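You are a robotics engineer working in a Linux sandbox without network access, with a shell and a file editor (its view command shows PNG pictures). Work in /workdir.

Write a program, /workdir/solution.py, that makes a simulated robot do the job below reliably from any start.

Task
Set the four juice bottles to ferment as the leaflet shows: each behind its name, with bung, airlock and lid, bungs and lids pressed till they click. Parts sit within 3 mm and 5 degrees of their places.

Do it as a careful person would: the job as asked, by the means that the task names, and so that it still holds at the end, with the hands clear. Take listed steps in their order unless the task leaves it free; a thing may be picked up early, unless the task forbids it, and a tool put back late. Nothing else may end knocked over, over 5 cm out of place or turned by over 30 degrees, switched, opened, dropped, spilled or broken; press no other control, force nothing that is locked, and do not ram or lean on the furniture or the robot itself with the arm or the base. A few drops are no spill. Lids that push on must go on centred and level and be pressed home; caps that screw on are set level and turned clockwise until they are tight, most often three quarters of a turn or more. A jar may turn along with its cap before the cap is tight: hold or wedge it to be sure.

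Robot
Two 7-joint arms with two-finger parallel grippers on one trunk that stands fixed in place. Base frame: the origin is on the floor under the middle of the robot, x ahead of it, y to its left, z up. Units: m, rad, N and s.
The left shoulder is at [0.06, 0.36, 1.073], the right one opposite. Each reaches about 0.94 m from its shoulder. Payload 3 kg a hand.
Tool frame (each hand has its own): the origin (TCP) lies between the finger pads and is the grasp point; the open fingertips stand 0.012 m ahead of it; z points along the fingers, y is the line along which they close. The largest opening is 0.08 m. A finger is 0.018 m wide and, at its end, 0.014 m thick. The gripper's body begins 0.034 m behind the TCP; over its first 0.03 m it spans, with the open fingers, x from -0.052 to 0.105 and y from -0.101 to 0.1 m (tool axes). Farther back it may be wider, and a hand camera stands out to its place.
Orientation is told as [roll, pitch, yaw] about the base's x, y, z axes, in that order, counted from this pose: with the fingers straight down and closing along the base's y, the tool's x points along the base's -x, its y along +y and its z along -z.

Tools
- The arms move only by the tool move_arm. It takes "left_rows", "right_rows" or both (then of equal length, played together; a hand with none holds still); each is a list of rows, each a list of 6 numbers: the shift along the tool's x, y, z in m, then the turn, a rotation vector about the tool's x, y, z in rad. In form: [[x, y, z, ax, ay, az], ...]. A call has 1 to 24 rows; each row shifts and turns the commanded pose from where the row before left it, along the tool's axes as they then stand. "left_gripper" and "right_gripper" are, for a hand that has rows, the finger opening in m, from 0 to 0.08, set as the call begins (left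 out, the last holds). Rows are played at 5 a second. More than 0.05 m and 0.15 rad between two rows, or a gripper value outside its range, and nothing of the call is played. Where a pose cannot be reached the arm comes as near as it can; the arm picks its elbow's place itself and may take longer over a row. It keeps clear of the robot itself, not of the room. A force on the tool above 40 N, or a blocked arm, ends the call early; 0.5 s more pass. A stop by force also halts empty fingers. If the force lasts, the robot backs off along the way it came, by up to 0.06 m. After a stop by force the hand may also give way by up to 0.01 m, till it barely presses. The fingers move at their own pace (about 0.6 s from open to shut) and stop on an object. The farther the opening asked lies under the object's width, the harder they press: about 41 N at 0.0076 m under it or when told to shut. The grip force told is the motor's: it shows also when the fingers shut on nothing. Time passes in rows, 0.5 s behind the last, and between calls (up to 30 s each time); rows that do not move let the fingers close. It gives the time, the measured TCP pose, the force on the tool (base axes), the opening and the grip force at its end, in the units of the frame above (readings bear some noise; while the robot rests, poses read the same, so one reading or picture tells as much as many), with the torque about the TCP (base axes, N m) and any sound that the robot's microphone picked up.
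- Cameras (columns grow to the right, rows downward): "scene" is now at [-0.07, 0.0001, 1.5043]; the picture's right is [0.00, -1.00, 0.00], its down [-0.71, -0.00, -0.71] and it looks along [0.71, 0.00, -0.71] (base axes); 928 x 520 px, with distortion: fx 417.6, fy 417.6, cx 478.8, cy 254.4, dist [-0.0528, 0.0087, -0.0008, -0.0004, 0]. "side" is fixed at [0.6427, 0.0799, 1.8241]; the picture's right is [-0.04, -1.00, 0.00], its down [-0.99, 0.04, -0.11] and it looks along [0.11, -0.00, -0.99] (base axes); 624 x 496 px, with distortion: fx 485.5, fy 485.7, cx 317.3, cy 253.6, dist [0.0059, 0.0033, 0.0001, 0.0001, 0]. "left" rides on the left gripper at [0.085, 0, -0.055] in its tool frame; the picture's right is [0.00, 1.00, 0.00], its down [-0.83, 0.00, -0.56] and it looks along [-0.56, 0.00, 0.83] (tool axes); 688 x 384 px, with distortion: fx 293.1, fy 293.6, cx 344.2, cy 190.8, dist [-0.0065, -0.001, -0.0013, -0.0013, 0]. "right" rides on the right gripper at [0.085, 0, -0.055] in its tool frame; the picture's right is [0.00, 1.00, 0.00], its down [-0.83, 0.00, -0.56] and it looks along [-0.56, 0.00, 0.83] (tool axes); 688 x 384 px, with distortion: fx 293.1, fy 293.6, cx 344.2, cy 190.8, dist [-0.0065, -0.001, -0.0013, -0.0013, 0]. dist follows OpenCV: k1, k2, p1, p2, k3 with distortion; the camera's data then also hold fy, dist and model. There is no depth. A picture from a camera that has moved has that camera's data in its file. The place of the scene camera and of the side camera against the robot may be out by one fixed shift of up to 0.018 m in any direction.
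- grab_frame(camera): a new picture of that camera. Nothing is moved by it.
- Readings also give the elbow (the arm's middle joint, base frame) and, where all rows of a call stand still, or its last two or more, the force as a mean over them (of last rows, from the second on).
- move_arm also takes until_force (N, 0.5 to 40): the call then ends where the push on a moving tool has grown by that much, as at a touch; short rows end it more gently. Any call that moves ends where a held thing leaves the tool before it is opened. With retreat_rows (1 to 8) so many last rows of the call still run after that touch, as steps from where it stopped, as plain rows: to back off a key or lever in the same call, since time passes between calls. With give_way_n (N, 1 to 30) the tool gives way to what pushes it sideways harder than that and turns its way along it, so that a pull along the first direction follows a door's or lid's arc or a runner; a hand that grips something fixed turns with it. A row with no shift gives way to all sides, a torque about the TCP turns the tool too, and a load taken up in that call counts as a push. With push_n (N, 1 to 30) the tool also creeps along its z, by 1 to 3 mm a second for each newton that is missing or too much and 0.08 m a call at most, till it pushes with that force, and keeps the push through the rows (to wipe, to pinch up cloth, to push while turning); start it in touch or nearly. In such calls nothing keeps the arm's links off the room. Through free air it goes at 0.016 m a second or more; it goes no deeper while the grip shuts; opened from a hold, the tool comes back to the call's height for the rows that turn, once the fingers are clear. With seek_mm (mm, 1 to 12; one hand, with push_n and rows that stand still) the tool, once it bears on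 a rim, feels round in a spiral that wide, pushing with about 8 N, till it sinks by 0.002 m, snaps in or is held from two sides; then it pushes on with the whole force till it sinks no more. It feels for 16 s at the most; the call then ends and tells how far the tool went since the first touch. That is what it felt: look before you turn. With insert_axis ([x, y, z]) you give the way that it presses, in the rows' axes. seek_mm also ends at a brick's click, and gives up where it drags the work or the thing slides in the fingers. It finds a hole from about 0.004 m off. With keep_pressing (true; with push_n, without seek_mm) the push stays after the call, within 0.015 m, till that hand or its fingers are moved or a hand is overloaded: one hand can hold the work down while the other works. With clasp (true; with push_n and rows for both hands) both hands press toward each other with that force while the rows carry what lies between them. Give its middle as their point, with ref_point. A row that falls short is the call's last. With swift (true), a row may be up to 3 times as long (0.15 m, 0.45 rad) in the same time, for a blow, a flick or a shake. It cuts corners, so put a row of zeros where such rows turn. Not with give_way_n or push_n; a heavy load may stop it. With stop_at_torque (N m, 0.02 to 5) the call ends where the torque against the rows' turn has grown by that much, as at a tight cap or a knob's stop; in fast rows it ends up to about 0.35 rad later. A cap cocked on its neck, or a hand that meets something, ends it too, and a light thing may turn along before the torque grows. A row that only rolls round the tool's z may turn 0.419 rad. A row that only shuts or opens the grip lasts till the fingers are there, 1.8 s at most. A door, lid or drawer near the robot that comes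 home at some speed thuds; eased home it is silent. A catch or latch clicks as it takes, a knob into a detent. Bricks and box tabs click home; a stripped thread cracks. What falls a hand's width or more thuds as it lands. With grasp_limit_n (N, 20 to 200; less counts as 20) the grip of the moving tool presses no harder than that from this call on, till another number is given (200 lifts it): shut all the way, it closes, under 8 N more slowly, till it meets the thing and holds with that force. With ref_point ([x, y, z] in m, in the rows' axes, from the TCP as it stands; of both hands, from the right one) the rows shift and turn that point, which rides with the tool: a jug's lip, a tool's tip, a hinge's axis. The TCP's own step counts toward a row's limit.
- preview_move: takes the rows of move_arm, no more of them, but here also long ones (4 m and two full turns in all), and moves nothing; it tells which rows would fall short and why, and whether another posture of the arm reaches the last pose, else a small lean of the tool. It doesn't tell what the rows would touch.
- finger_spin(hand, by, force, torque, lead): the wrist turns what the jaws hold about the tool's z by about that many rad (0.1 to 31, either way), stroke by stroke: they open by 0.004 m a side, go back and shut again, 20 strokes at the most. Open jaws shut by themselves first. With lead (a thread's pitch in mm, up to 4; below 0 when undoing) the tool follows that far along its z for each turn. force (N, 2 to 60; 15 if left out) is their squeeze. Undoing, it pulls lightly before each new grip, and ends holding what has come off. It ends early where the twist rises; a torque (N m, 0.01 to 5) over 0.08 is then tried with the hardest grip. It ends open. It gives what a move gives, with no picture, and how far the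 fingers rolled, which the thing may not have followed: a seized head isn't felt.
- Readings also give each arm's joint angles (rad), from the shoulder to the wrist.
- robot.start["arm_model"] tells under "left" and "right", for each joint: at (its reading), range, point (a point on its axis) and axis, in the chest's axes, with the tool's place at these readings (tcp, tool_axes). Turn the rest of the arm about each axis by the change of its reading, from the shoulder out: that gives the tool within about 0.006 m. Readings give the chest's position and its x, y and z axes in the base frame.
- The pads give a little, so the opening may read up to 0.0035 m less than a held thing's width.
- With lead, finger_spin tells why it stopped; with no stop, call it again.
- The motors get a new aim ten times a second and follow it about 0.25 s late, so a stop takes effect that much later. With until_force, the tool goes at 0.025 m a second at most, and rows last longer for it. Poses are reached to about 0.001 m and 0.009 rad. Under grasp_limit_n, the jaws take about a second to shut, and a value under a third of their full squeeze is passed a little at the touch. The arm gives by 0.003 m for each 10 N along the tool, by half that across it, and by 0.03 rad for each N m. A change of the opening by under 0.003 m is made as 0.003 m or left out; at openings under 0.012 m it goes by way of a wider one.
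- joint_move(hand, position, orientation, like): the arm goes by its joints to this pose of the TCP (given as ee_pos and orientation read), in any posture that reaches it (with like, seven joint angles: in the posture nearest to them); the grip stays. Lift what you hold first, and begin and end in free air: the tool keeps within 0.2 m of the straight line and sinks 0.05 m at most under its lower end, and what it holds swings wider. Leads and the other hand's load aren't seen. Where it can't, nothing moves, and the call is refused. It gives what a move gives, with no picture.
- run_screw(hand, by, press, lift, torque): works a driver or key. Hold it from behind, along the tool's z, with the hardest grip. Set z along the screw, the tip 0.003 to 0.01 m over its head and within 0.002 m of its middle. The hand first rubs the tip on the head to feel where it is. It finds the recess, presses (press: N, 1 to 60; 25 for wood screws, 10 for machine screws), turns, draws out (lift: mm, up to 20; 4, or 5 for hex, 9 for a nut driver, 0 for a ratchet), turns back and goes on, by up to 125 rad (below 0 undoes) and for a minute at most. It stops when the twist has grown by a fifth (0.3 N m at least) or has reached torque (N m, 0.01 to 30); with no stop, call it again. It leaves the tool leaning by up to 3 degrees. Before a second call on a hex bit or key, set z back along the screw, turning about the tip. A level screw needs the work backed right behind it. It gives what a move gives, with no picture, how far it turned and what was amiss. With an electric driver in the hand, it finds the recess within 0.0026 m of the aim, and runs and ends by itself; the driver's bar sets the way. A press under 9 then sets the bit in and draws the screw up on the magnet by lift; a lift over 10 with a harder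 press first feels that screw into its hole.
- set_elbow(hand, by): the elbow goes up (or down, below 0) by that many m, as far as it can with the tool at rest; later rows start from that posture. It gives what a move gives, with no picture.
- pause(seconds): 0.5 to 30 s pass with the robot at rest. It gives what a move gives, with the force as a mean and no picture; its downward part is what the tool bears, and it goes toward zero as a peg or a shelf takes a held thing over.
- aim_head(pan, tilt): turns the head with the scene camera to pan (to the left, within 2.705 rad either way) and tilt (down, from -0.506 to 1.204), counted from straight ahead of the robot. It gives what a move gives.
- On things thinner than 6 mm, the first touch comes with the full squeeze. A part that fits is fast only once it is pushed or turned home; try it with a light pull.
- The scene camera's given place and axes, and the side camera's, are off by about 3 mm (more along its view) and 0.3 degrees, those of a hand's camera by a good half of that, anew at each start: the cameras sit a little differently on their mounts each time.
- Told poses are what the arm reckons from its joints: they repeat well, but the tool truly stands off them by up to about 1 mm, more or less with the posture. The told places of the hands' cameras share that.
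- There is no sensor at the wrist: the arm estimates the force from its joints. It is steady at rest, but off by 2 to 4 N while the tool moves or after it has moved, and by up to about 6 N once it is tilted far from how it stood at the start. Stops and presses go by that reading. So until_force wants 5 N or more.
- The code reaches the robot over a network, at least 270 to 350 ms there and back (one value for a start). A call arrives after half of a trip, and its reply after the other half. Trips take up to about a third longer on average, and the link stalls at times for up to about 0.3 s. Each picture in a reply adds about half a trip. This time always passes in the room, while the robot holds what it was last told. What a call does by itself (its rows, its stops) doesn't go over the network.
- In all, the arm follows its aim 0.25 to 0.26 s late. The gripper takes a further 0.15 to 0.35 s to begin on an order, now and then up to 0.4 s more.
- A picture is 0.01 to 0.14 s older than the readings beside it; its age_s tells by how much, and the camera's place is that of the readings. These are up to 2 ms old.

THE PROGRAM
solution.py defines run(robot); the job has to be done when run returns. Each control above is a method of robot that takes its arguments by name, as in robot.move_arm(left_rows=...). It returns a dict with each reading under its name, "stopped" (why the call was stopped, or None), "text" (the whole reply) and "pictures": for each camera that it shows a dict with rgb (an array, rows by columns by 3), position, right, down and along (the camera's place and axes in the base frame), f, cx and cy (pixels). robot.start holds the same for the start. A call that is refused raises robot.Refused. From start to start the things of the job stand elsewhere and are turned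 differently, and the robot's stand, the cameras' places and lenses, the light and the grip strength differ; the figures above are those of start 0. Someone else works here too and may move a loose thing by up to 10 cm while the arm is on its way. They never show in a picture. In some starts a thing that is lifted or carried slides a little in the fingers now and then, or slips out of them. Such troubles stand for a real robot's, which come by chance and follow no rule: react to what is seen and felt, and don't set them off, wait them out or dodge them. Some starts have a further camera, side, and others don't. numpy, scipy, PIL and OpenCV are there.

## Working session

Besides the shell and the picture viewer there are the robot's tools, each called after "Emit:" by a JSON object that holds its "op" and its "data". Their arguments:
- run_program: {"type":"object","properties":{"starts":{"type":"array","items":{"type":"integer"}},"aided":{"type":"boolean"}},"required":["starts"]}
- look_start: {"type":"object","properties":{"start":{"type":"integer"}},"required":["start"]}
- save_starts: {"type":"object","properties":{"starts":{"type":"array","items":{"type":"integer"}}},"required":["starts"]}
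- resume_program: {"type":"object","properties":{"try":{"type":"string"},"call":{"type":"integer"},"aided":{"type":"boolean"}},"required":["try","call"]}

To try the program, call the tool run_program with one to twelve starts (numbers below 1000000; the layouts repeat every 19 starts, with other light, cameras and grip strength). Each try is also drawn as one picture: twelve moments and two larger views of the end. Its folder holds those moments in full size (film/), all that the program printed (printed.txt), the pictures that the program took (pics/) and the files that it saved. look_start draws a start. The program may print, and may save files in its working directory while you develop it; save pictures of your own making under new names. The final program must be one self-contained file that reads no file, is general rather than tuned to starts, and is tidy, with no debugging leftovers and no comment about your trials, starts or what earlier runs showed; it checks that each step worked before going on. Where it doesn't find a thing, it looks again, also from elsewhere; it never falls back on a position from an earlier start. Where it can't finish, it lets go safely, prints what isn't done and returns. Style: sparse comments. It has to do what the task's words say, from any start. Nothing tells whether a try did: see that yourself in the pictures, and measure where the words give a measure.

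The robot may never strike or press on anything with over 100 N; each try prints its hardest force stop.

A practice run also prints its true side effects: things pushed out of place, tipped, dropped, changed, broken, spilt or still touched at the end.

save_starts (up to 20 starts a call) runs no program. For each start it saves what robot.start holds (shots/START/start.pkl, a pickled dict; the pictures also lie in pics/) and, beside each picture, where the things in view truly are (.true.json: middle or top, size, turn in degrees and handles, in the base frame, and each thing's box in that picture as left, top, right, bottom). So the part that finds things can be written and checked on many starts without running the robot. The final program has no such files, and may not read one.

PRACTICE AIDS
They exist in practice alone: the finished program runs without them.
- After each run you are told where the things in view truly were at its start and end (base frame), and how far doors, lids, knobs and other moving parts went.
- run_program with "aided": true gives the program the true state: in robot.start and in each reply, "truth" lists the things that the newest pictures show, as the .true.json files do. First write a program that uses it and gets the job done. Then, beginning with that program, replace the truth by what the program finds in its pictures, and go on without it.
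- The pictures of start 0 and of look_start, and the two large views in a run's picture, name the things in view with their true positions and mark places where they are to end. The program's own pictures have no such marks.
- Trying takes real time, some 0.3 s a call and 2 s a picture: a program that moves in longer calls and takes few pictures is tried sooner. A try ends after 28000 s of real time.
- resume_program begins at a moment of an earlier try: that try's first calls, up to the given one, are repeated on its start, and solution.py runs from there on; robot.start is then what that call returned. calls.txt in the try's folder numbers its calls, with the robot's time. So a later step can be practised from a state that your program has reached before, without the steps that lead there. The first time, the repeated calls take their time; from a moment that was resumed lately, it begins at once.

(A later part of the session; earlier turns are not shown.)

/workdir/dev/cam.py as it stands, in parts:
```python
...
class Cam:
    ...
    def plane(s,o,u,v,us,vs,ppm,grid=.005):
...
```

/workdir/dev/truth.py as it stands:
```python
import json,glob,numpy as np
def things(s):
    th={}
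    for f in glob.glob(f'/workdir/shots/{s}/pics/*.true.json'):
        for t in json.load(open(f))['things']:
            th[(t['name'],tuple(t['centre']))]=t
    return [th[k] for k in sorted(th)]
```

```bash
cd /workdir; ls runs/004_start0 runs/004_start0/pics | head -30; head -20 runs/004_start0/calls.txt | cut -c1-220; df -h /workdir | tail -1; du -sh runs/004_start0; cut -c1-330 runs/004_start0/printed.txt | sed -n 1,75p
```

```text
runs/004_start0:
calls.txt
film
film.png
pics
printed.txt
solution.py

runs/004_start0/pics:
000_left.json
000_left.png
000_right.json
000_right.png
000_scene.json
000_scene.png
000_side.json
000_side.png
005_left.json
005_left.png
007_left.json
007_left.png
009_left.json
009_left.png
012_left.json
012_left.png
014_left.json
014_left.png
017_left.json
017_left.png
020_left.json
1 1.9 s move_arm
2 4.2 s move_arm
3 5.8 s move_arm
4 6.1 s grab_frame
5 8.5 s move_arm
6 8.8 s grab_frame
7 10.6 s move_arm
8 10.9 s grab_frame
9 13.8 s move_arm
10 14.2 s grab_frame
11 15.8 s move_arm
12 16.1 s grab_frame
13 19.4 s move_arm
14 19.7 s grab_frame
15 22.1 s move_arm
16 22.4 s grab_frame
17 24.2 s move_arm
18 24.5 s grab_frame
19 28.3 s move_arm
20 30.7 s move_arm
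/dev/vda        252G  1.6G   80G   2% /
21M	runs/004_start0
go right t 1.9 pos [0.5495, -0.3502, 1.05] err [-0.5 -0.2  0. ] aerr [0. 0. 0.] F [-1.3, 1.9, -1.0] w 0.08 0.0 Fm [-0.83, 1.22, 0.13] T [-0.09, 0.05, -0.05]   
go left t 4.2 pos [0.6517, 0.3025, 0.9297] err [-0.3  0.5 -0.3] aerr [0. 0. 0.] F [1.0, 0.5, 1.2] w 0.055 0.0 Fm [0.99, 0.59, 0.71] T [0.07, 0.12, -0.01]   
go left t 5.8 pos [0.6522, 0.3021, 0.8673] err [0.2 0.1 0.3] aerr [-0.   -0.11 -0.11] F [0.7, 0.2, 0.7] w 0.055 0.0 Fm [1.49, 0.7, 0.56] T [-0.09, 0.26, -0.03]   
   TRUE oak bottle stand [0.746, 0.046, 0.742] -135.0 0 [0.72, 0.765]
   TRUE cherry juice bottle [0.652, 0.302, 0.803] -97.0 0 [0.728, 0.878]
grip left t 8.5 pos [0.6521, 0.3021, 0.8675] err [0.1 0.1 0.5] aerr [-0.   -0.11 -0.11] F [0.7, 0.2, 0.7] w 0.0297 40.9 Fm [0.67, 0.21, 0.73] T [-0.14, 0.25, -0.04]   
   TRUE oak bottle stand [0.746, 0.046, 0.742] -135.0 0 [0.72, 0.765]
   TRUE cherry juice bottle [0.652, 0.302, 0.803] -97.0 0 [0.728, 0.878]
go left t 10.6 pos [0.6515, 0.3028, 0.9299] err [-0.5  0.8 -0.1] aerr [0. 0. 0.] F [-0.6, -1.3, -4.8] w 0.0297 41.1 Fm [-0.57, -0.96, -3.85] T [-0.07, -0.07, -0.12]   
   TRUE oak bottle stand [0.746, 0.046, 0.742] -135.0 0 [0.72, 0.765]
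   TRUE cherry juice bottle [0.652, 0.303, 0.866] -97.0 0 [0.791, 0.941]
go left t 13.8 pos [0.6652, -0.0351, 0.9297] err [-0.2 -0.5 -0.3] aerr [ 0.   -0.11  0.  ] F [1.5, -0.2, -4.2] w 0.0297 41.4 Fm [0.82, -1.51, -3.93] T [-0.01, 0.33, -0.09]   
   TRUE oak bottle stand [0.746, 0.046, 0.742] -135.0 0 [0.72, 0.765]
   TRUE cherry juice bottle [0.665, -0.035, 0.865] -98.0 0 [0.79, 0.94]
go left t 15.8 pos [0.6656, -0.0346, 0.9097] err [ 0.2  0.  -0.3] aerr [-0.   -0.11 -0.11] F [0.9, -1.0, -2.8] w 0.0297 41.3 Fm [1.04, -0.82, -3.21] T [0.02, 0.16, -0.04]   
   TRUE oak bottle stand [0.746, 0.046, 0.742] -135.0 0 [0.72, 0.765]
   TRUE cherry juice bottle [0.665, -0.034, 0.845] -98.0 0 [0.77, 0.92]
go left t 19.4 pos [0.6661, -0.0341, 0.8694] err [0.7 0.5 9.4] aerr [ 0.   -0.11  0.  ] F [1.4, -0.3, -0.9] w 0.0297 40.9 Fm None T [-0.01, 0.08, 0.05] STOP stopped in row 11 (left hand): the force on the tool changed by as much as was asked; the commanded pose now lies on the row's line, as far along as the tool got {'stopped i
   TRUE oak bottle stand [0.746, 0.046, 0.742] -135.0 0 [0.72, 0.765]
   TRUE cherry juice bottle [0.666, -0.034, 0.805] -98.0 0 [0.73, 0.88]
grip left t 22.1 pos [0.6655, -0.0347, 0.8692] err [-0.6 -0.6 -0.2] aerr [0. 0. 0.] F [1.2, -1.5, 1.5] w 0.0548 0.0 Fm [1.31, -1.13, 1.24] T [0.12, 0.13, 0.13]   
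   TRUE oak bottle stand [0.746, 0.046, 0.742] -135.0 0 [0.72, 0.765]
   TRUE cherry juice bottle [0.666, -0.034, 0.805] -97.0 0 [0.73, 0.88]
go left t 24.2 pos [0.6651, -0.0359, 0.9499] err [-0.3 -1.3 -0.1] aerr [0. 0. 0.] F [0.5, 0.1, 2.1] w 0.0548 0.2 Fm [0.17, 0.11, 2.76] T [0.02, -0.04, -0.07]   
   TRUE oak bottle stand [0.746, 0.046, 0.742] -135.0 0 [0.72, 0.765]
   TRUE cherry juice bottle [0.666, -0.034, 0.805] -97.0 0 [0.73, 0.88]
go left t 28.3 pos [0.5494, 0.4493, 1.0512] err [-0.6 -0.7  1.2] aerr [0. 0. 0.] F [0.3, 0.4, 0.2] w 0.0548 0.2 Fm [0.3, 0.78, 0.58] T [0.09, 0.05, 0.0]   
go right t 30.7 pos [0.6535, -0.1614, 0.9493] err [-0.5  0.6 -0.7] aerr [ 0.04 -0.16 -0.08] F [-0.8, 0.0, 1.4] w 0.048 0.1 Fm [-0.79, 0.38, 1.58] T [0.03, -0.07, 0.04]   
go right t 32.8 pos [0.6538, -0.1621, 0.7996] err [-0.2 -0.1 -0.4] aerr [ 0.04 -0.16 -0.08] F [-1.2, -0.6, 0.2] w 0.048 0.0 Fm [-1.01, -0.08, -0.1] T [0.17, -0.12, 0.04]   
   TRUE oak bottle stand [0.746, 0.046, 0.742] -135.0 0 [0.72, 0.765]
   TRUE bored bung [0.654, -0.162, 0.741] -84.0 0 [0.728, 0.754]
go right t 34.9 pos [0.6532, -0.1619, 0.7494] err [-0.8  0.1 -0.6] aerr [ 0.04 -0.16 -0.08] F [-0.9, 0.7, 0.9] w 0.048 0.1 Fm [-1.07, 0.83, 0.61] T [-0.06, -0.06, 0.09]   
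   TRUE oak bottle stand [0.746, 0.046, 0.742] -135.0 0 [0.72, 0.765]
   TRUE bored bung [0.654, -0.162, 0.741] -84.0 0 [0.728, 0.754]
grip right t 37.6 pos [0.6532, -0.162, 0.7495] err [-0.8  0.  -0.5] aerr [ 0.04 -0.16 -0.08] F [-1.0, 0.7, 1.1] w 0.022 41.1 Fm [-1.04, 0.67, 0.96] T [-0.07, -0.06, 0.09]   
   TRUE oak bottle stand [0.746, 0.046, 0.742] -135.0 0 [0.72, 0.765]
   TRUE bored bung [0.654, -0.162, 0.741] -84.0 0 [0.728, 0.754]
go right t 40.3 pos [0.6531, -0.1619, 0.9298] err [-0.9  0.1 -0.2] aerr [ 0.04 -0.16 -0.08] F [-0.7, -0.6, 1.5] w 0.022 41.0 Fm [-0.6, -0.36, 1.49] T [0.17, 0.03, 0.1]   
   TRUE oak bottle stand [0.746, 0.046, 0.742] -135.0 0 [0.72, 0.765]
   TRUE bored bung [0.654, -0.162, 0.921] -84.0 0 [0.908, 0.934]
go right t 42.6 pos [0.6648, -0.0342, 0.9296] err [-0.6  0.4 -0.4] aerr [ 0.14 -0.21 -0.08] F [-0.7, -0.6, 0.0] w 0.022 41.1 Fm [-0.64, 0.29, 0.01] T [0.19, -0.07, -0.01]   
   TRUE oak bottle stand [0.746, 0.046, 0.742] -135.0 0 [0.72, 0.765]
   TRUE cherry juice bottle [0.666, -0.034, 0.805] -97.0 0 [0.73, 0.88]
   TRUE bored bung [0.666, -0.035, 0.921] -84.0 0 [0.908, 0.934]
go right t 44.5 pos [0.6649, -0.0345, 0.9045] err [-0.5  0.1 -0.5] aerr [ 0.04 -0.16 -0.08] F [-0.2, 2.0, 1.3] w 0.0283 41.6 Fm [-0.44, 1.52, 1.06] T [-0.14, 0.09, 0.04]   
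   TRUE oak bottle stand [0.746, 0.046, 0.742] -135.0 0 [0.72, 0.765]
   TRUE cherry juice bottle [0.666, -0.034, 0.805] -97.0 0 [0.73, 0.88]
   TRUE bored bung [0.666, -0.035, 0.896] -84.0 0 [0.883, 0.91]
go right t 46.6 pos [0.6649, -0.0342, 0.9014] err [-0.5  0.4 -0.6] aerr [ 0.04 -0.16 -0.08] F [-0.6, 2.0, 1.1] w 0.0293 40.9 Fm [-0.67, 1.93, 1.21] T [-0.15, -0.08, 0.12]   
go right t 48.2 pos [0.6651, -0.0344, 0.8995] err [-0.3  0.2 -0.5] aerr [ 0.04 -0.16 -0.08] F [-1.3, 2.2, 0.7] w 0.0293 41.2 Fm [-1.2, 2.11, 0.74] T [-0.18, -0.08, 0.06]   
go right t 49.9 pos [0.6649, -0.0343, 0.8975] err [-0.5  0.3 -0.5] aerr [ 0.04 -0.16 -0.08] F [-1.7, 0.6, 1.2] w 0.0293 40.8 Fm [-1.67, 0.7, 1.12] T [0.01, -0.14, 0.1]   
go right t 51.5 pos [0.6647, -0.0344, 0.895] err [-0.7  0.2 -1. ] aerr [ 0.04 -0.16 -0.08] F [-1.5, 1.7, 0.5] w 0.0293 41.2 Fm [-1.39, 1.6, 0.46] T [-0.08, -0.09, 0.12]   
go right t 53.1 pos [0.665, -0.0341, 0.8931] err [-0.4  0.5 -0.9] aerr [ 0.04 -0.16 -0.08] F [-1.7, 1.0, 2.4] w 0.0293 41.2 Fm [-1.69, 0.93, 2.17] T [0.06, -0.09, 0.15]   
go right t 54.7 pos [0.665, -0.0343, 0.8921] err [-0.4  0.3  0.1] aerr [ 0.04 -0.16 -0.08] F [-0.3, 1.9, 3.7] w 0.0293 41.1 Fm [-0.48, 1.67, 3.34] T [-0.05, 0.04, 0.14]   
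go right t 56.4 pos [0.665, -0.0343, 0.8921] err [-0.4  0.3  2.1] aerr [-0.06 -0.1  -0.08] F [-1.7, 1.0, 7.6] w 0.0293 41.1 Fm [-1.51, 1.14, 7.03] T [-0.11, 0.12, 0.13]   
go right t 58.0 pos [0.6651, -0.0343, 0.8921] err [-0.3  0.3  4.1] aerr [-0.06 -0.1  -0.08] F [-2.3, 0.8, 9.5] w 0.0293 41.0 Fm [-2.32, 0.73, 9.35] T [-0.15, 0.14, 0.14]   
go right t 59.6 pos [0.6651, -0.0342, 0.8921] err [-0.3  0.4  6.1] aerr [-0.06 -0.1  -0.08] F [-3.5, -0.1, 12.9] w 0.0293 41.1 Fm [-3.58, 0.08, 12.87] T [-0.18, 0.19, 0.13]   
go right t 61.3 pos [0.6652, -0.0342, 0.892] err [-0.2  0.4  8. ] aerr [-0.21 -0.14 -0.14] F [-4.8, -0.4, 16.5] w 0.0293 41.6 Fm [-4.77, -0.55, 16.48] T [-0.24, 0.24, 0.12]   
go right t 62.9 pos [0.6654, -0.0341, 0.8921] err [ 0.   0.5 10.1] aerr [-0.21 -0.14 -0.2 ] F [-5.6, -1.1, 19.9] w 0.0293 41.1 Fm [-5.57, -1.02, 19.97] T [-0.27, 0.28, 0.12]   
go right t 64.5 pos [0.6652, -0.0342, 0.892] err [-0.2  0.4 12. ] aerr [-0.21 -0.14 -0.14] F [-6.7, -0.6, 23.1] w 0.0293 40.7 Fm [-6.73, -0.79, 23.33] T [-0.29, 0.25, 0.07]   
   TRUE oak bottle stand [0.746, 0.046, 0.742] -135.0 0 [0.72, 0.765]
   TRUE cherry juice bottle [0.666, -0.034, 0.805] -97.0 0 [0.73, 0.88]
   TRUE bored bung [0.666, -0.034, 0.884] -84.0 0 [0.871, 0.897]
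grip right t 68.2 pos [0.6658, -0.034, 0.8922] err [ 0.4  0.6 12.2] aerr [-0.21 -0.14 -0.14] F [-1.0, 0.7, -0.1] w 0.0483 0.0 Fm [-0.96, 0.63, 0.05] T [-0.02, 0.0, 0.09]   
   TRUE oak bottle stand [0.746, 0.046, 0.742] -135.0 0 [0.72, 0.765]
   TRUE cherry juice bottle [0.666, -0.034, 0.805] -97.0 0 [0.73, 0.88]
   TRUE bored bung [0.665, -0.034, 0.882] -84.0 0 [0.869, 0.895]
go right t 70.6 pos [0.6646, -0.0344, 0.9898] err [-0.8  0.2 -0.2] aerr [-0.21 -0.14 -0.2 ] F [-1.2, -0.2, 0.1] w 0.0483 0.1 Fm [-1.49, -0.22, 0.59] T [-0.02, -0.04, -0.1]   
   TRUE oak bottle stand [0.746, 0.046, 0.742] -135.0 0 [0.72, 0.765]
   TRUE cherry juice bottle [0.666, -0.034, 0.805] -97.0 0 [0.73, 0.88]
   TRUE bored bung [0.665, -0.034, 0.882] -84.0 0 [0.869, 0.895]
go right t 73.5 pos [0.6664, -0.2862, 0.99] err [-0.6 -0.2  0. ] aerr [-0.23 -0.11 -0.06] F [-0.5, 0.9, 0.9] w 0.0483 0.1 Fm [-0.1, 0.39, 0.88] T [-0.14, 0.06, -0.04]   
go right t 75.5 pos [0.6663, -0.2862, 0.8295] err [-0.7 -0.2 -0.5] aerr [-0.23 -0.11 -0.06] F [-1.5, 0.9, 0.6] w 0.0483 0.0 Fm [-1.1, 0.9, 0.63] T [0.06, -0.05, 0.0]   
   TRUE oak bottle stand [0.746, 0.046, 0.742] -135.0 0 [0.72, 0.765]
   TRUE clear airlock [0.667, -0.286, 0.769] -84.0 0 [0.73, 0.808]
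```

```bash
mkdir -p /workdir/src; cd /workdir/src
cat > a_base.py <<'E'
"""Sets four juice bottles to ferment: bottles, then bungs, airlocks and lids."""
from dataclasses import dataclass, field

import cv2
import numpy as np
from scipy.ndimage import map_coordinates
from scipy.spatial.transform import Rotation

UP = np.array([0.0, 0.0, 1.0])
SIDES = {'left': 1, 'right': -1}
TABLE = 0.720
BOARD = TABLE + 0.008
STAND_HALF = np.array([0.159, 0.041])
STAND_TOP = TABLE + 0.045
SLOTS = np.array([-0.114, -0.038, 0.038, 0.114])
CAMERA = np.array([0.085, 0.0, -0.055])
JUICES = ('apple', 'pear', 'plum', 'cherry')


@dataclass(frozen=True)
class Kind:
    name: str
    profile: tuple   # (height, radius) pairs from the base up
    width: float     # where it is gripped
    grip: float      # height of the lowest fingertip over the base
    squeeze: float
    seat: float      # height of the base when it is home
    mouth: float     # height of the rim that takes it
    clicks: bool = False

    @property
    def height(self):
        return self.profile[-1][0]


BOTTLE = Kind('bottle', ((0, .03), (.1, .03), (.125, .015), (.15, .015)), .030, .128, 45, TABLE + .010, STAND_TOP)
BUNG = Kind('bung', ((0, .01), (.012, .01), (.012, .015), (.026, .015)), .030, .0145, 20, TABLE + .148, TABLE + .160, True)
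AIRLOCK = Kind('airlock', ((0, .005), (.022, .005), (.022, .015), (.078, .015)), .030, .044, 25, TABLE + .152, TABLE + .174)
LID = Kind('lid', ((0, .0185), (.013, .0185)), .037, .0015, 30, TABLE + .220, TABLE + .230, True)
SOCKET = Kind('socket', ((0, .012), (.024, .012)), .024, 0, 0, 0, 0)
LEVELS = (BOTTLE, BUNG, AIRLOCK, LID)


class Trouble(Exception):
    """A step did not work out; the scene has to be looked at again."""


@dataclass(eq=False)
class Thing:
    kind: Kind
    base: np.ndarray
    axis: np.ndarray = field(default_factory=UP.copy)
    juice: str = None
    slot: int = None
    home: bool = False
    tries: int = 0

    @property
    def upright(self):
        return self.axis[2] > 0.9

    def at(self, height):
        return self.base + height * self.axis

    @property
    def middle(self):
        return self.at(self.kind.height / 2)


@dataclass
class Stand:
    centre: np.ndarray
    yaw: float
    names: tuple = None

    @property
    def axes(self):
        c, s = np.cos(self.yaw), np.sin(self.yaw)
        return np.array([[c, s], [-s, c]])

    def point(self, along, across, z):
        along, across, z = np.broadcast_arrays(along, across, z)
        xy = self.centre + np.stack([along, across], -1) @ self.axes
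        return np.concatenate([xy, z[..., None]], -1)


@dataclass
class World:
    stand: Stand = None
    things: list = field(default_factory=list)
    clutter: np.ndarray = None

    def stacked(self, slot, kind):
        return next((t for t in self.things if t.slot == slot and t.kind is kind), None)

    def seat(self, slot, kind):
        """Where the base of this kind of part belongs in a slot."""
        level = LEVELS.index(kind)
        under = self.stacked(slot, LEVELS[level - 1]) if level else None
        xy = under.at(under.kind.height)[:2] if under else self.stand.point(SLOTS[slot], 0, 0)[:2]
        return np.append(xy, kind.seat)


def unit(v):
    return v / np.maximum(np.linalg.norm(v, axis=-1, keepdims=True), 1e-9)


def dot(a, b):
    return (a * b).sum(-1)


def level_dir(heading):
    heading = np.asarray(heading, float)
    return np.stack([np.cos(heading), np.sin(heading), np.zeros_like(heading)], -1)


def tool_axes(heading, tilt):
    """Tool axes as columns. The fingers lean by tilt toward heading; the camera is on the other side."""
    heading, tilt = np.broadcast_arrays(heading, tilt)
    ahead, c, s = level_dir(heading), np.cos(tilt)[..., None], np.sin(tilt)[..., None]
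    return np.stack([-c * ahead - s * UP, np.cross(UP, ahead), s * ahead - c * UP], -1)


def tip_drop(tilt):
    return 0.012 * np.cos(tilt) + 0.009 * np.abs(np.sin(tilt))


@dataclass
class Pose:
    p: np.ndarray
    heading: float
    tilt: float

    @property
    def axes(self):
        return tool_axes(self.heading, self.tilt)

    def moved(self, by):
        return Pose(self.p + by, self.heading, self.tilt)


@dataclass
class Hold:
    """How a part sits in the fingers: its base in tool axes and the tilt at which it is upright."""
    thing: Thing
    base: np.ndarray
    tilt: float

    @property
    def axis(self):
        return np.array([-np.sin(self.tilt), 0, -np.cos(self.tilt)])

    def pose(self, base, heading):
        return Pose(base - tool_axes(heading, self.tilt) @ self.base, heading, self.tilt)

    def points(self):
        kind, across = self.thing.kind, np.array([0, 1.0, 0])
        z, r = np.array(kind.profile).T
        z = np.union1d(z, np.arange(0, kind.height, 0.015))
        turn = np.linspace(0, 2 * np.pi, 16, endpoint=False)[:, None]
        ring = np.cos(turn) * np.cross(across, self.axis) + np.sin(turn) * across
        return np.vstack([self.base + h * self.axis + radius_at(kind, h) * ring for h in z] + [self.base])


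def radius_at(kind, height):
    z, r = np.array(kind.profile).T
    return np.maximum(np.interp(height - 1e-5, z, r), np.interp(height + 1e-5, z, r))


E
cat > c_plan.py <<'E'
# ---------------------------------------------------------------- planning

def box_points(xs, ys, zs, step=0.011):
    ticks = [np.linspace(a, b, int(np.ceil((b - a) / step)) + 1) for a, b in (xs, ys, zs)]
    grid = np.stack(np.meshgrid(*ticks, indexing='ij'), -1)
    shell = np.ones(grid.shape[:3], bool)
    shell[1:-1, 1:-1, :-1] = False
    shell[1:-1, 1:-1, -1] = True
    return grid[shell]


def hand_points(opening):
    fingers = [(x, side * (opening / 2 + share * np.interp(-z, (-.012, .034), (.014, .026))), z)
               for x in (-.009, 0, .009) for side in (-1, 1) for share in (0, .5, 1)
               for z in np.linspace(.012, -.034, 7)]
    camera = box_points((.03, .105), (-.022, .022), (-.08, -.04))
    camera[:, 2] = np.minimum(camera[:, 2], .046 - camera[:, 0])
    turn = np.linspace(0, 2 * np.pi, 20, endpoint=False)
    flange = [(.052 * np.cos(a), .052 * np.sin(a), z) for a in turn for z in (-.1, -.13, -.16, -.2)]
    return np.vstack([fingers, camera, flange,
                      box_points((-.021, .021), (-.103, .103), (-.05, -.034)),
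                      box_points((-.032, .032), (-.103, .103), (-.09, -.065), 0.016),
                      box_points((-.052, -.02), (-.02, .02), (-.09, -.043))])


def shoulder(hand):
    return np.array([0.06, 0.36 * SIDES[hand], 1.073])


def posture(hand, p, axes):
    """Wrist place, its distance from the shoulder, wrist bend, forearm roll and hand roll, elbow up."""
    upper, fore, origin, z = 0.3266, 0.3928, shoulder(hand), axes[..., 2]
    back = unit(origin - p)
    for _ in range(5):
        back = unit(back - dot(back, z)[..., None] * z)
        wrist = p - 0.207 * z + 0.088 * back
        span = np.linalg.norm(wrist - origin, axis=-1)
        out = unit((wrist - origin) * (1, 1, 0))
        cosine = np.clip((span ** 2 + fore ** 2 - upper ** 2) / (2 * span * fore), -1, 1)
        pitch = (np.arcsin((wrist - origin)[..., 2] / span) - np.arccos(cosine) - 0.211)[..., None]
        forearm = np.cos(pitch) * out + np.sin(pitch) * UP
        offset, back = back, -forearm
    bend = np.arccos(np.clip(dot(forearm, z), -1, 1))
    twist = np.arctan2(dot(z, np.cross(UP, out)), dot(z, np.sin(pitch) * out - np.cos(pitch) * UP))
    roll = SIDES[hand] * np.arctan2(dot(np.cross(axes[..., 0], offset), z), dot(offset, axes[..., 0]))
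    return wrist, span, bend, twist, (roll + 1.25 * np.pi) % (2 * np.pi) - 1.25 * np.pi


MAX_SPAN = 0.704


def strain(hand, p, axes):
    """How awkward a pose is for the arm; infinite where it is out of reach."""
    _, span, bend, twist, roll = posture(hand, p, axes)
    cost = (np.maximum(span - 0.67, 0) / 0.025) ** 2 + (np.maximum(0.7 - bend, 0) / 0.25) ** 2
    cost += 0.1 * roll ** 2 + 0.3 * twist ** 2
    fine = (span < MAX_SPAN) & (bend > 0.3) & (np.abs(twist) < 1.9) & (np.abs(roll + np.pi / 4) < 2.72)
    return np.where(fine, cost, np.inf)


def unwound(hand, p, heading):
    """The value of a heading that lies within the wrist's turning range."""
    reach = p - shoulder(hand)
    middle = np.arctan2(reach[1], reach[0]) - SIDES[hand] * np.pi / 4
    return middle + (heading - middle + np.pi) % (2 * np.pi) - np.pi


class Relief:
    """Height map of everything on the table."""
    CELL, CORNER, SHAPE = 0.002, np.array([0.3, -0.8]), (460, 800)

    def __init__(self, world, without=()):
        self.top = np.full(self.SHAPE, TABLE, np.float32)
        self.grown = {}
        if world.clutter is not None:
            self.top = np.maximum(self.top, world.clutter)
        if world.stand:
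            corners = world.stand.point(*(STAND_HALF * [(1, 1), (1, -1), (-1, -1), (-1, 1)]).T, 0)
            cv2.fillConvexPoly(self.top, self.cells(corners)[:, ::-1].astype(np.int32), STAND_TOP)
        for thing in world.things:
            if thing not in without:
                self.add(thing)

    def cells(self, points):
        index = np.rint((points[..., :2] - self.CORNER) / self.CELL).astype(int)
        return np.clip(index, 0, np.array(self.SHAPE) - 1)

    def add(self, thing):
        low, high = self.cells(thing.middle - 0.1), self.cells(thing.middle + 0.1)
        x, y = (np.mgrid[low[0]:high[0], low[1]:high[1]].T * self.CELL + self.CORNER).T
        patch = self.top[low[0]:high[0], low[1]:high[1]]
        for h in np.linspace(0, thing.kind.height, 20):
            c, r = thing.at(h), radius_at(thing.kind, h)
            inside = np.hypot(x - c[0], y - c[1]) < r
            patch[inside] = np.maximum(patch[inside], c[2] + r * np.hypot(*thing.axis[:2]))

    def height(self, points, margin):
        if margin not in self.grown:
            size = 2 * round(margin / self.CELL) + 1
            self.grown[margin] = cv2.dilate(self.top, cv2.getStructuringElement(cv2.MORPH_ELLIPSE, (size, size)))
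        index = self.cells(points)
        return self.grown[margin][index[..., 0], index[..., 1]]

    def gap(self, hand, p, axes, body, margin):
        """Free height under the hand and its load, with everything widened by margin."""
        points = p[..., None, :] + body @ np.swapaxes(axes, -1, -2)
        wrist = posture(hand, p, axes)[0]
        under_wrist = wrist[..., 2] - 0.075 - self.height(wrist, 0.05)
        return np.minimum((points[..., 2] - self.height(points, margin)).min(-1), under_wrist)

    def crowding(self, hand, p, axes, body):
        cost = np.where(self.gap(hand, p, axes, body, 0.002) < 0.001, np.inf, 0)
        for margin, weight in ((0.004, 6), (0.008, 2), (0.014, 0.5)):
            cost += weight * (self.gap(hand, p, axes, body, margin) < 0.001)
        return cost

    def hidden(self, eye, target):
        share = np.linspace(0.08, 1, 24)[:, None]
        ray = target[..., None, :] + share * (eye - target)[..., None, :]
        return (ray[..., 2] < self.height(ray, 0.008)).any(-1)


def opening_for(kind):
    return kind.width + (0.022 if kind is BOTTLE else 0.014)


def viewpoint(p, heading, tilt, target, rise, angle):
    """A place above p from which the target lies at this angle from the fingers' direction."""
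    ahead = level_dir(heading)
    eye = p + tool_axes(heading, tilt) @ CAMERA + rise * UP
    shift = dot(target - eye, ahead) - (eye - target)[..., 2] * np.tan(np.minimum(angle + tilt, 1.2))
    return p + rise * UP + np.clip(shift, -0.035, 0.035)[..., None] * ahead


def grasp_place(thing, heading, tilt):
    if thing.upright:
        height = thing.kind.grip + tip_drop(tilt)
        return thing.base + (np.minimum(height, 0.058) if thing.kind is AIRLOCK else height)[..., None] * UP
    centre = thing.at(thing.kind.height - 0.020 if thing.kind is AIRLOCK else 0.021)
    return centre + np.maximum(tip_drop(tilt) - 0.011, 0)[..., None] * UP


def grasp_view(thing, grasp, rise=0.075):
    return Pose(viewpoint(grasp.p, grasp.heading, grasp.tilt, thing.at(0.6 * thing.kind.height), rise, 0.55),
                grasp.heading, grasp.tilt)


def seat_view(kind, goal, seat, rise=0.04):
    rise += kind.mouth - kind.seat
    if kind is BOTTLE:
        return goal.moved((rise - 0.015) * UP)
    target = seat + (kind.mouth - kind.seat) * UP
    return Pose(viewpoint(goal.p, goal.heading, goal.tilt, target, rise, 0.35), goal.heading, goal.tilt)


def hold_at(thing, grasp):
    axes = grasp.axes
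    axis = thing.axis @ axes
    return Hold(thing, (thing.base - grasp.p) @ axes * (1, 0, 1), np.arctan2(-axis[0], -axis[2]))


HEADINGS = np.radians(np.arange(-180, 180, 10.0))


def best_grasp(relief, hand, thing, upright_tilt):
    """The cheapest grasp that leaves the thing upright at the given tilt of the hand."""
    if thing.upright:
        heading, tilt = HEADINGS, upright_tilt
    else:
        heading = np.array([np.arctan2(thing.axis[1], thing.axis[0])])
        tilt = upright_tilt - np.pi / 2 + np.arcsin(thing.axis[2])
    tilt = np.full(heading.shape, tilt)
    grasp = Pose(grasp_place(thing, heading, tilt), heading, tilt)
    view, body = grasp_view(thing, grasp), hand_points(opening_for(thing.kind))
    cost = strain(hand, grasp.p, grasp.axes) + 0.3 * strain(hand, view.p, view.axes)
    if np.isfinite(cost).any():
        cost += relief.crowding(hand, grasp.p, grasp.axes, body)
        cost += np.where(relief.gap(hand, view.p, view.axes, body, 0.008) < 0.005, np.inf, 0)
        cost += 1.5 * relief.hidden(view.p + view.axes @ CAMERA, thing.middle + 0 * view.p)
    i = np.argmin(cost)
    return cost[i], Pose(grasp.p[i], heading[i], tilt[i])


def best_goal(relief, hand, hold, seat):
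    """The cheapest pose that puts the held part on its seat."""
    kind = hold.thing.kind
    goal = hold.pose(seat, HEADINGS)
    view, body = seat_view(kind, goal, seat), hand_points(opening_for(kind))
    cost = strain(hand, goal.p, goal.axes) + 0.3 * strain(hand, view.p, view.axes)
    if np.isfinite(cost).any():
        cost += relief.crowding(hand, goal.p, goal.axes, body)
        cost += np.where(relief.gap(hand, view.p, view.axes, np.vstack([body, hold.points()]), 0.006) < 0.005, np.inf, 0)
        cost += 1.5 * relief.hidden(view.p + view.axes @ CAMERA, seat + (kind.mouth - kind.seat) * UP + 0 * view.p)
    i = np.argmin(cost)
    return cost[i], Pose(goal.p[i], HEADINGS[i], hold.tilt)


def stack_relief(world, slot, thing):
    return Relief(world, [t for t in world.things if t is thing or t.slot == slot])


@dataclass
class Job:
    cost: float
    hand: str
    thing: Thing
    slot: int
    grasp: Pose
    goal: Pose
    final: bool = True


class Planner:
    """Chooses the next part to carry, the hand, the grasp and the slot."""

    def __init__(self, world, kind):
        self.world, self.kind = world, kind
        self.grasps, self.goals, self.reliefs = {}, {}, {}

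    def grasp(self, hand, thing, tilt):
        if thing not in self.reliefs:
            self.reliefs[thing] = (Relief(self.world, [thing]) if thing.slot is None
                                   else stack_relief(self.world, thing.slot, thing))
        if (hand, thing, tilt) not in self.grasps:
            self.grasps[hand, thing, tilt] = best_grasp(self.reliefs[thing], hand, thing, np.radians(tilt))
        return self.grasps[hand, thing, tilt]

    def goal(self, hand, hold, slot):
        source = hold.thing if hold.thing.slot is not None else None
        if (slot, source) not in self.reliefs:
            self.reliefs[slot, source] = stack_relief(self.world, slot, source)
        key = hand, slot, source, round(hold.tilt, 2), tuple(hold.base.round(3))
        if key not in self.goals:
            self.goals[key] = best_goal(self.reliefs[slot, source], hand, hold, self.world.seat(slot, self.kind))
        return self.goals[key]

    def direct(self, thing, slot):
        best = None
        for hand in SIDES:
            for tilt in (0, -10, 10, -20, 20, -30, 30) if thing.upright else (45, 40, 50, 35, 55, 60):
                cost = 1.5 * thing.tries + (0.002 * tilt ** 2 + 0.02 * max(tilt, 0) if thing.upright else 0)
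                if best and cost >= best.cost:
                    continue
                grasp_cost, grasp = self.grasp(hand, thing, tilt)
                if np.isfinite(grasp_cost):
                    goal_cost, goal = self.goal(hand, hold_at(thing, grasp), slot)
                    cost += grasp_cost + goal_cost
                    if cost < (best.cost if best else np.inf):
                        best = Job(cost, hand, thing, slot, grasp, goal)
        return best

    def relay(self, thing, slot, via):
        """First leg of a carry that no single arm can make: the part rests in another slot between."""
        resting = Thing(self.kind, self.world.seat(via, self.kind), slot=via)
        first, second = self.direct(thing, via), self.direct(resting, slot)
        if first and second:
            first.cost += second.cost + 8
            first.final = False
            return first

    def next_job(self):
        world, kind = self.world, self.kind
        level = LEVELS.index(kind)
        parts = [t for t in world.things if t.kind is kind and not t.home and t.tries < 6 and graspable(t)]
        free = [s for s in range(4) if not world.stacked(s, kind)
                and (level == 0 or getattr(world.stacked(s, LEVELS[level - 1]), 'home', False))]
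        choices, lying = [], []
        for slot in free:
            fitting = [t for t in parts if kind is not BOTTLE or t.juice == world.stand.names[slot]]
            jobs = [job for job in (self.direct(t, slot) for t in fitting) if job]
            lying += [job for job in jobs if not job.thing.upright]
            if min((job.cost for job in jobs), default=np.inf) > 10:
                relays = (self.relay(t, slot, via) for t in fitting if t.slot is None for via in free if via != slot)
                jobs += [job for job in relays if job]
            if jobs:
                choices.append(min(jobs, key=lambda job: job.cost - 20 * (job.thing.slot is not None)))
        resting = [job for job in choices if job.thing.slot is not None]
        relays = [job for job in choices if not job.final]
        if resting or relays:
            return max(resting or relays, key=lambda job: job.cost)
        if lying and min(job.cost for job in lying) < 12:
            return min(lying, key=lambda job: job.cost)
        return max(choices, key=lambda job: job.cost, default=None)


def graspable(thing):
    return thing.upright or (abs(thing.axis[2]) < 0.4 and thing.kind in (AIRLOCK, BUNG))


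def route(relief, hand, start, goal, body):
    """Waypoints from start to goal: straight up, across as low as is safe, straight down."""
    turn = unwound(hand, start.p, start.heading), unwound(hand, goal.p, goal.heading)
    steps = max(np.linalg.norm(goal.p - start.p) / 0.012, abs(turn[1] - turn[0]) / 0.07, abs(goal.tilt - start.tilt) / 0.07)
    share = np.linspace(0, 1, int(steps) + 3)
    heading, tilt = turn[0] + share * (turn[1] - turn[0]), start.tilt + share * (goal.tilt - start.tilt)
    axes = tool_axes(heading, tilt)
    p = start.p + share[:, None] * (goal.p - start.p)
    for _ in range(6):
        floor = p[:, 2] - relief.gap(hand, p, axes, body, 0.016) + 0.016
        floor[[0, -1]] = np.maximum(floor[[0, -1]], (start.p[2], goal.p[2]))
        p[:, 2] = upper_hull(floor)
        excess = np.maximum(posture(hand, p, axes)[1] - MAX_SPAN, 0)
        if excess[1:-1].max() < 0.001:
            break
        p[1:-1] += unit((shoulder(hand) - p) * (1, 1, 0))[1:-1] * (1.2 * excess[1:-1, None])
    return [Pose(*values) for values in zip(p, heading, tilt)]


def upper_hull(values):
    kept = []
    for i, v in enumerate(values):
        while len(kept) > 1 and (values[kept[-1]] - values[kept[-2]]) * (i - kept[-2]) <= (v - values[kept[-2]]) * (kept[-1] - kept[-2]):
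            kept.pop()
        kept.append(i)
    return np.interp(np.arange(len(values)), kept, values[kept])


E
cd /workdir; cat > dev/t_plan.py <<'E'
import sys,time; sys.path.insert(0,'/workdir/dev')
exec(open('/workdir/src/a_base.py').read()+open('/workdir/src/c_plan.py').read())
from truth import things
np.set_printoptions(precision=3,suppress=True,linewidth=200)
def world_of(s):
    w=World(); T=things(s)
    for t in T:
        c=np.array(t['centre']); n=t['name']
        if 'stand' in n: w.stand=Stand(c[:2],np.radians(t['yaw']),JUICES); continue
        k=BOTTLE if 'bottle' in n else LID if 'lid' in n else BUNG if 'bung' in n else AIRLOCK
        a=UP.copy()
        if t['tilt']>45:
            a=level_dir(np.radians(t['yaw']+90))
            if (s in (0,1,8,16,18) and a[1]>0) or (s==13 and a[0]>0) or (s==12 and a[1]<0): a=-a
        w.things.append(Thing(k,c-a*k.height/2,a,n.split()[0] if k is BOTTLE else None))
        if k is AIRLOCK and t['tilt']<45: w.things.append(Thing(SOCKET,np.r_[c[:2],BOARD]))
    L=sorted([t for t in w.things if t.kind is LID],key=lambda t:t.base[0])
    if len(L)==3: w.things.append(Thing(LID,L[2].base+(L[2].base-L[0].base)/2))
    return w
if __name__=='__main__':
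  for h,p,hd,t in (('left',[.7995,.1004,.9998],-190,-25),('left',[.6498,.1998,1.0003],-60,-20),('right',[.65,-.2,1.],60,-20),('right',[.5997,-.2994,1.0],90,0)):
    print(posture(h,np.array(p),tool_axes(np.radians(hd),np.radians(t))))
  for s in map(int,sys.argv[1:]):
    w=world_of(s); print('layout',s); t0=time.time()
    for k in LEVELS:
        out=[]
        while True:
            j=Planner(w,k).next_job()
            if not j: break
            out.append('%s%d%s c%.1f t%.0f h%.0f>%.0f'%(j.hand[0],j.slot,('' if j.final else '*')+('' if j.thing.upright else 'LY'),j.cost,np.degrees(j.goal.tilt),np.degrees(j.grasp.heading),np.degrees(j.goal.heading)))
            j.thing.base=w.seat(j.slot,k); j.thing.axis=UP.copy(); j.thing.slot=j.slot; j.thing.home=j.final
        print('  ',k.name,' | '.join(out),'' if sum(t.home for t in w.things if t.kind is k)==4 else 'INCOMPLETE')
    print('  time %.1f'%(time.time()-t0))
E
python3 dev/t_plan.py 0 5 7 11 12 13
```

```text
(array([0.641, 0.151, 1.151]), np.float64(0.6226910489352657), np.float64(0.5857615562456376), np.float64(0.12960380387817302), np.float64(-2.87940572532894))
(array([0.607, 0.17 , 1.219]), np.float64(0.5969641276951049), np.float64(1.3488131189260468), np.float64(0.2315089493004826), np.float64(-0.6309771442473266))
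(array([ 0.607, -0.171,  1.219]), np.float64(0.5970071272564675), np.float64(1.3482932034371329), np.float64(-0.23164641168839722), np.float64(-0.6312245814409434))
(array([ 0.512, -0.309,  1.207]), np.float64(0.4744094584130261), np.float64(0.8961149337338464), np.float64(0.0), np.float64(-1.4589800748461519))
layout 0
   bottle l0 c0.7 t10 h40>-20 | l1 c0.3 t-0 h0>-20 | l3 c0.0 t-0 h-10>-30 | l2 c0.0 t-0 h-10>-30 
   bung l0 c2.7 t-20 h80>-150 | r1 c2.2 t-20 h80>-170 | r2 c0.5 t10 h50>30 | r3 c3.0 t20 h40>-30 
   airlock r1LY c0.9 t40 h-83>-10 | r3* c9.0 t-0 h10>30 | l0 c1.0 t10 h-30>-20 | r2 c0.6 t-10 h10>-70 | r3 c0.8 t10 h10>30 
   lid l0 c5.5 t30 h-10>-60 | r1 c2.2 t-20 h50>-160 | r2 c0.6 t-0 h40>-70 | r3 c2.1 t-20 h150>90 
  time 15.1
layout 5
   bottle l2 c3.4 t20 h50>-30 | r3 c1.4 t20 h80>40 | l1 c0.8 t10 h-90>-40 | l0 c0.0 t-0 h0>-40 
   bung r3 c1.6 t-20 h20>160 | r2 c0.2 t-0 h30>-50 | r0 c0.1 t-0 h40>30 | r1 c0.2 t-10 h20>20 
   airlock r3 c1.6 t-20 h0>160 | r2 c0.3 t-0 h0>90 | r0 c0.0 t-0 h0>30 | r1 c0.2 t-10 h0>0 
   lid r3 c1.7 t-20 h40>170 | r2 c0.4 t-0 h40>-60 | r0 c0.1 t-0 h40>30 | r1 c0.3 t-10 h40>50 
  time 10.6
layout 7
   bottle r3 c4.6 t30 h80>30 | l2 c4.5 t-30 h-100>170 | l1 c0.7 t10 h-70>-30 | l0 c0.0 t-0 h-10>-30 
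   bung r3 c4.0 t-30 h40>-180 | r2 c1.5 t-20 h20>160 | r1 c0.3 t-0 h40>-50 | r0 c0.5 t10 h30>50 
   airlock r3 c4.9 t-30 h-110>-180 | r2 c1.5 t-20 h0>160 | r1 c0.3 t-0 h0>110 | r0 c0.4 t-0 h0>30 
   lid r3 c3.7 t-30 h40>-180 | r2 c1.6 t-20 h40>160 | r1 c0.4 t-0 h40>-60 | r0 c0.5 t10 h40>30 
  time 10.6
layout 11
   bottle l0 c1.4 t10 h-60>-10 | l1 c0.3 t-0 h0>-20 | l3 c0.2 t-10 h-10>-20 | l2 c0.0 t-0 h0>-20 
   bung l0 c1.8 t20 h-120>-30 | l2 c1.3 t10 h-40>30 | r1 c5.1 t-30 h120>-160 | r3 c0.6 t-10 h20>150 
   airlock l1 c3.1 t20 h-50>-60 | r3* c10.1 t10 h-40>40 | l0 c1.5 t-20 h-20>-150 | r2 c1.7 t-20 h10>-170 | r3 c0.7 t-10 h10>-70 
   lid l0 c3.0 t20 h-20>-10 | r1 c4.4 t-30 h40>-150 | r2 c1.9 t-20 h-40>-170 | r3 c0.9 t10 h-40>40 
  time 14.6
layout 12
   bottle l0 c2.7 t20 h-60>-20 | l1 c0.8 t10 h-80>-20 | l2 c0.0 t-0 h0>-30 | l3 c0.0 t-0 h-10>-30 
   bung l0 c4.4 t-30 h-170>-170 | r1 c2.8 t-20 h130>-160 | r2 c0.6 t-0 h60>-60 | r3 c2.5 t-20 h160>90 
   airlock r3* c10.6 t-0 h0>30 | l0 c2.6 t20 h20>-20 | r1 c2.1 t20 h-40>30 | r2 c0.6 t-10 h10>-70 INCOMPLETE
   lid l0 c4.4 t-30 h-180>-170 | r1 c4.0 t-20 h140>-160 | r2 c2.4 t20 h40>60 INCOMPLETE
  time 15.8
layout 13
   bottle l2 c0.5 t10 h-50>-30 | r3 c0.4 t10 h40>30 | l1 c0.0 t-0 h-10>-40 | l0 c0.0 t-0 h-10>-40 
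   bung r3 c1.0 t-10 h20>160 | r0 c0.1 t-0 h40>20 | r2 c0.4 t-10 h-40>-40 | r1 c0.5 t-10 h-40>20 
   airlock r3 c0.8 t10 h-40>30 | r2 c0.0 t-0 h0>20 | r1 c0.2 t-10 h0>20 INCOMPLETE
   lid r3 c1.2 t-10 h40>170 | r2 c0.1 t-0 h40>40 | r1 c0.1 t-0 h40>20 INCOMPLETE
  time 8.6
```

```bash
cd /workdir; cat > /tmp/r.py <<'E'
import sys; sys.path.insert(0,'/workdir/dev')
from cam import *
from truth import things
ims=[]
for s in (1,8,12,13,16,18):
    t=[t for t in things(s) if t['tilt']>45][0]; print(s,t)
    for cam in ('right','scene'):
        c=Cam(f'/workdir/shots/{s}/pics/000_{cam}')
        x,y=t['centre'][:2]
        im=c.plane(np.array([0,0,t['centre'][2]]),np.array([0,-1.,0]),np.array([1.,0,0]),(-y-.1,-y+.1),(x-.1,x+.1),1900,grid=.05)[:378,:378]
        cv2.putText(im,str(s),(330,360),0,.7,(0,255,255),2); ims.append(im)
cv2.imwrite('/workdir/dev/a.png',np.vstack([np.hstack(ims[i:i+4]) for i in range(0,12,4)]))
E
python3 /tmp/r.py
```

```text
1 {'name': 'clear airlock', 'centre': [0.685, -0.413, 0.735], 'size': [0.03, 0.029, 0.078], 'yaw': 39.0, 'tilt': 90, 'foot_top_z': [0.717, 0.753], 'box': [8, 200, 47, 234]}
8 {'name': 'clear airlock', 'centre': [0.681, -0.385, 0.735], 'size': [0.03, 0.029, 0.078], 'yaw': -158.0, 'tilt': 90, 'foot_top_z': [0.72, 0.749]}
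12 {'name': 'clear airlock', 'centre': [0.714, -0.242, 0.743], 'size': [0.03, 0.029, 0.078], 'yaw': -179.0, 'tilt': 90, 'foot_top_z': [0.728, 0.758], 'box': [-12, 112, 29, 136]}
13 {'name': 'clear airlock', 'centre': [0.569, -0.359, 0.735], 'size': [0.03, 0.029, 0.078], 'yaw': -129.0, 'tilt': 90, 'foot_top_z': [0.717, 0.753], 'box': [1, 125, 43, 179]}
16 {'name': 'clear airlock', 'centre': [0.68, -0.323, 0.735], 'size': [0.03, 0.029, 0.078], 'yaw': 157.0, 'tilt': 90, 'foot_top_z': [0.715, 0.754]}
18 {'name': 'clear airlock', 'centre': [0.718, -0.341, 0.735], 'size': [0.03, 0.029, 0.078], 'yaw': 153.0, 'tilt': 90, 'foot_top_z': [0.717, 0.753], 'box': [-12, 161, 4, 175]}
```

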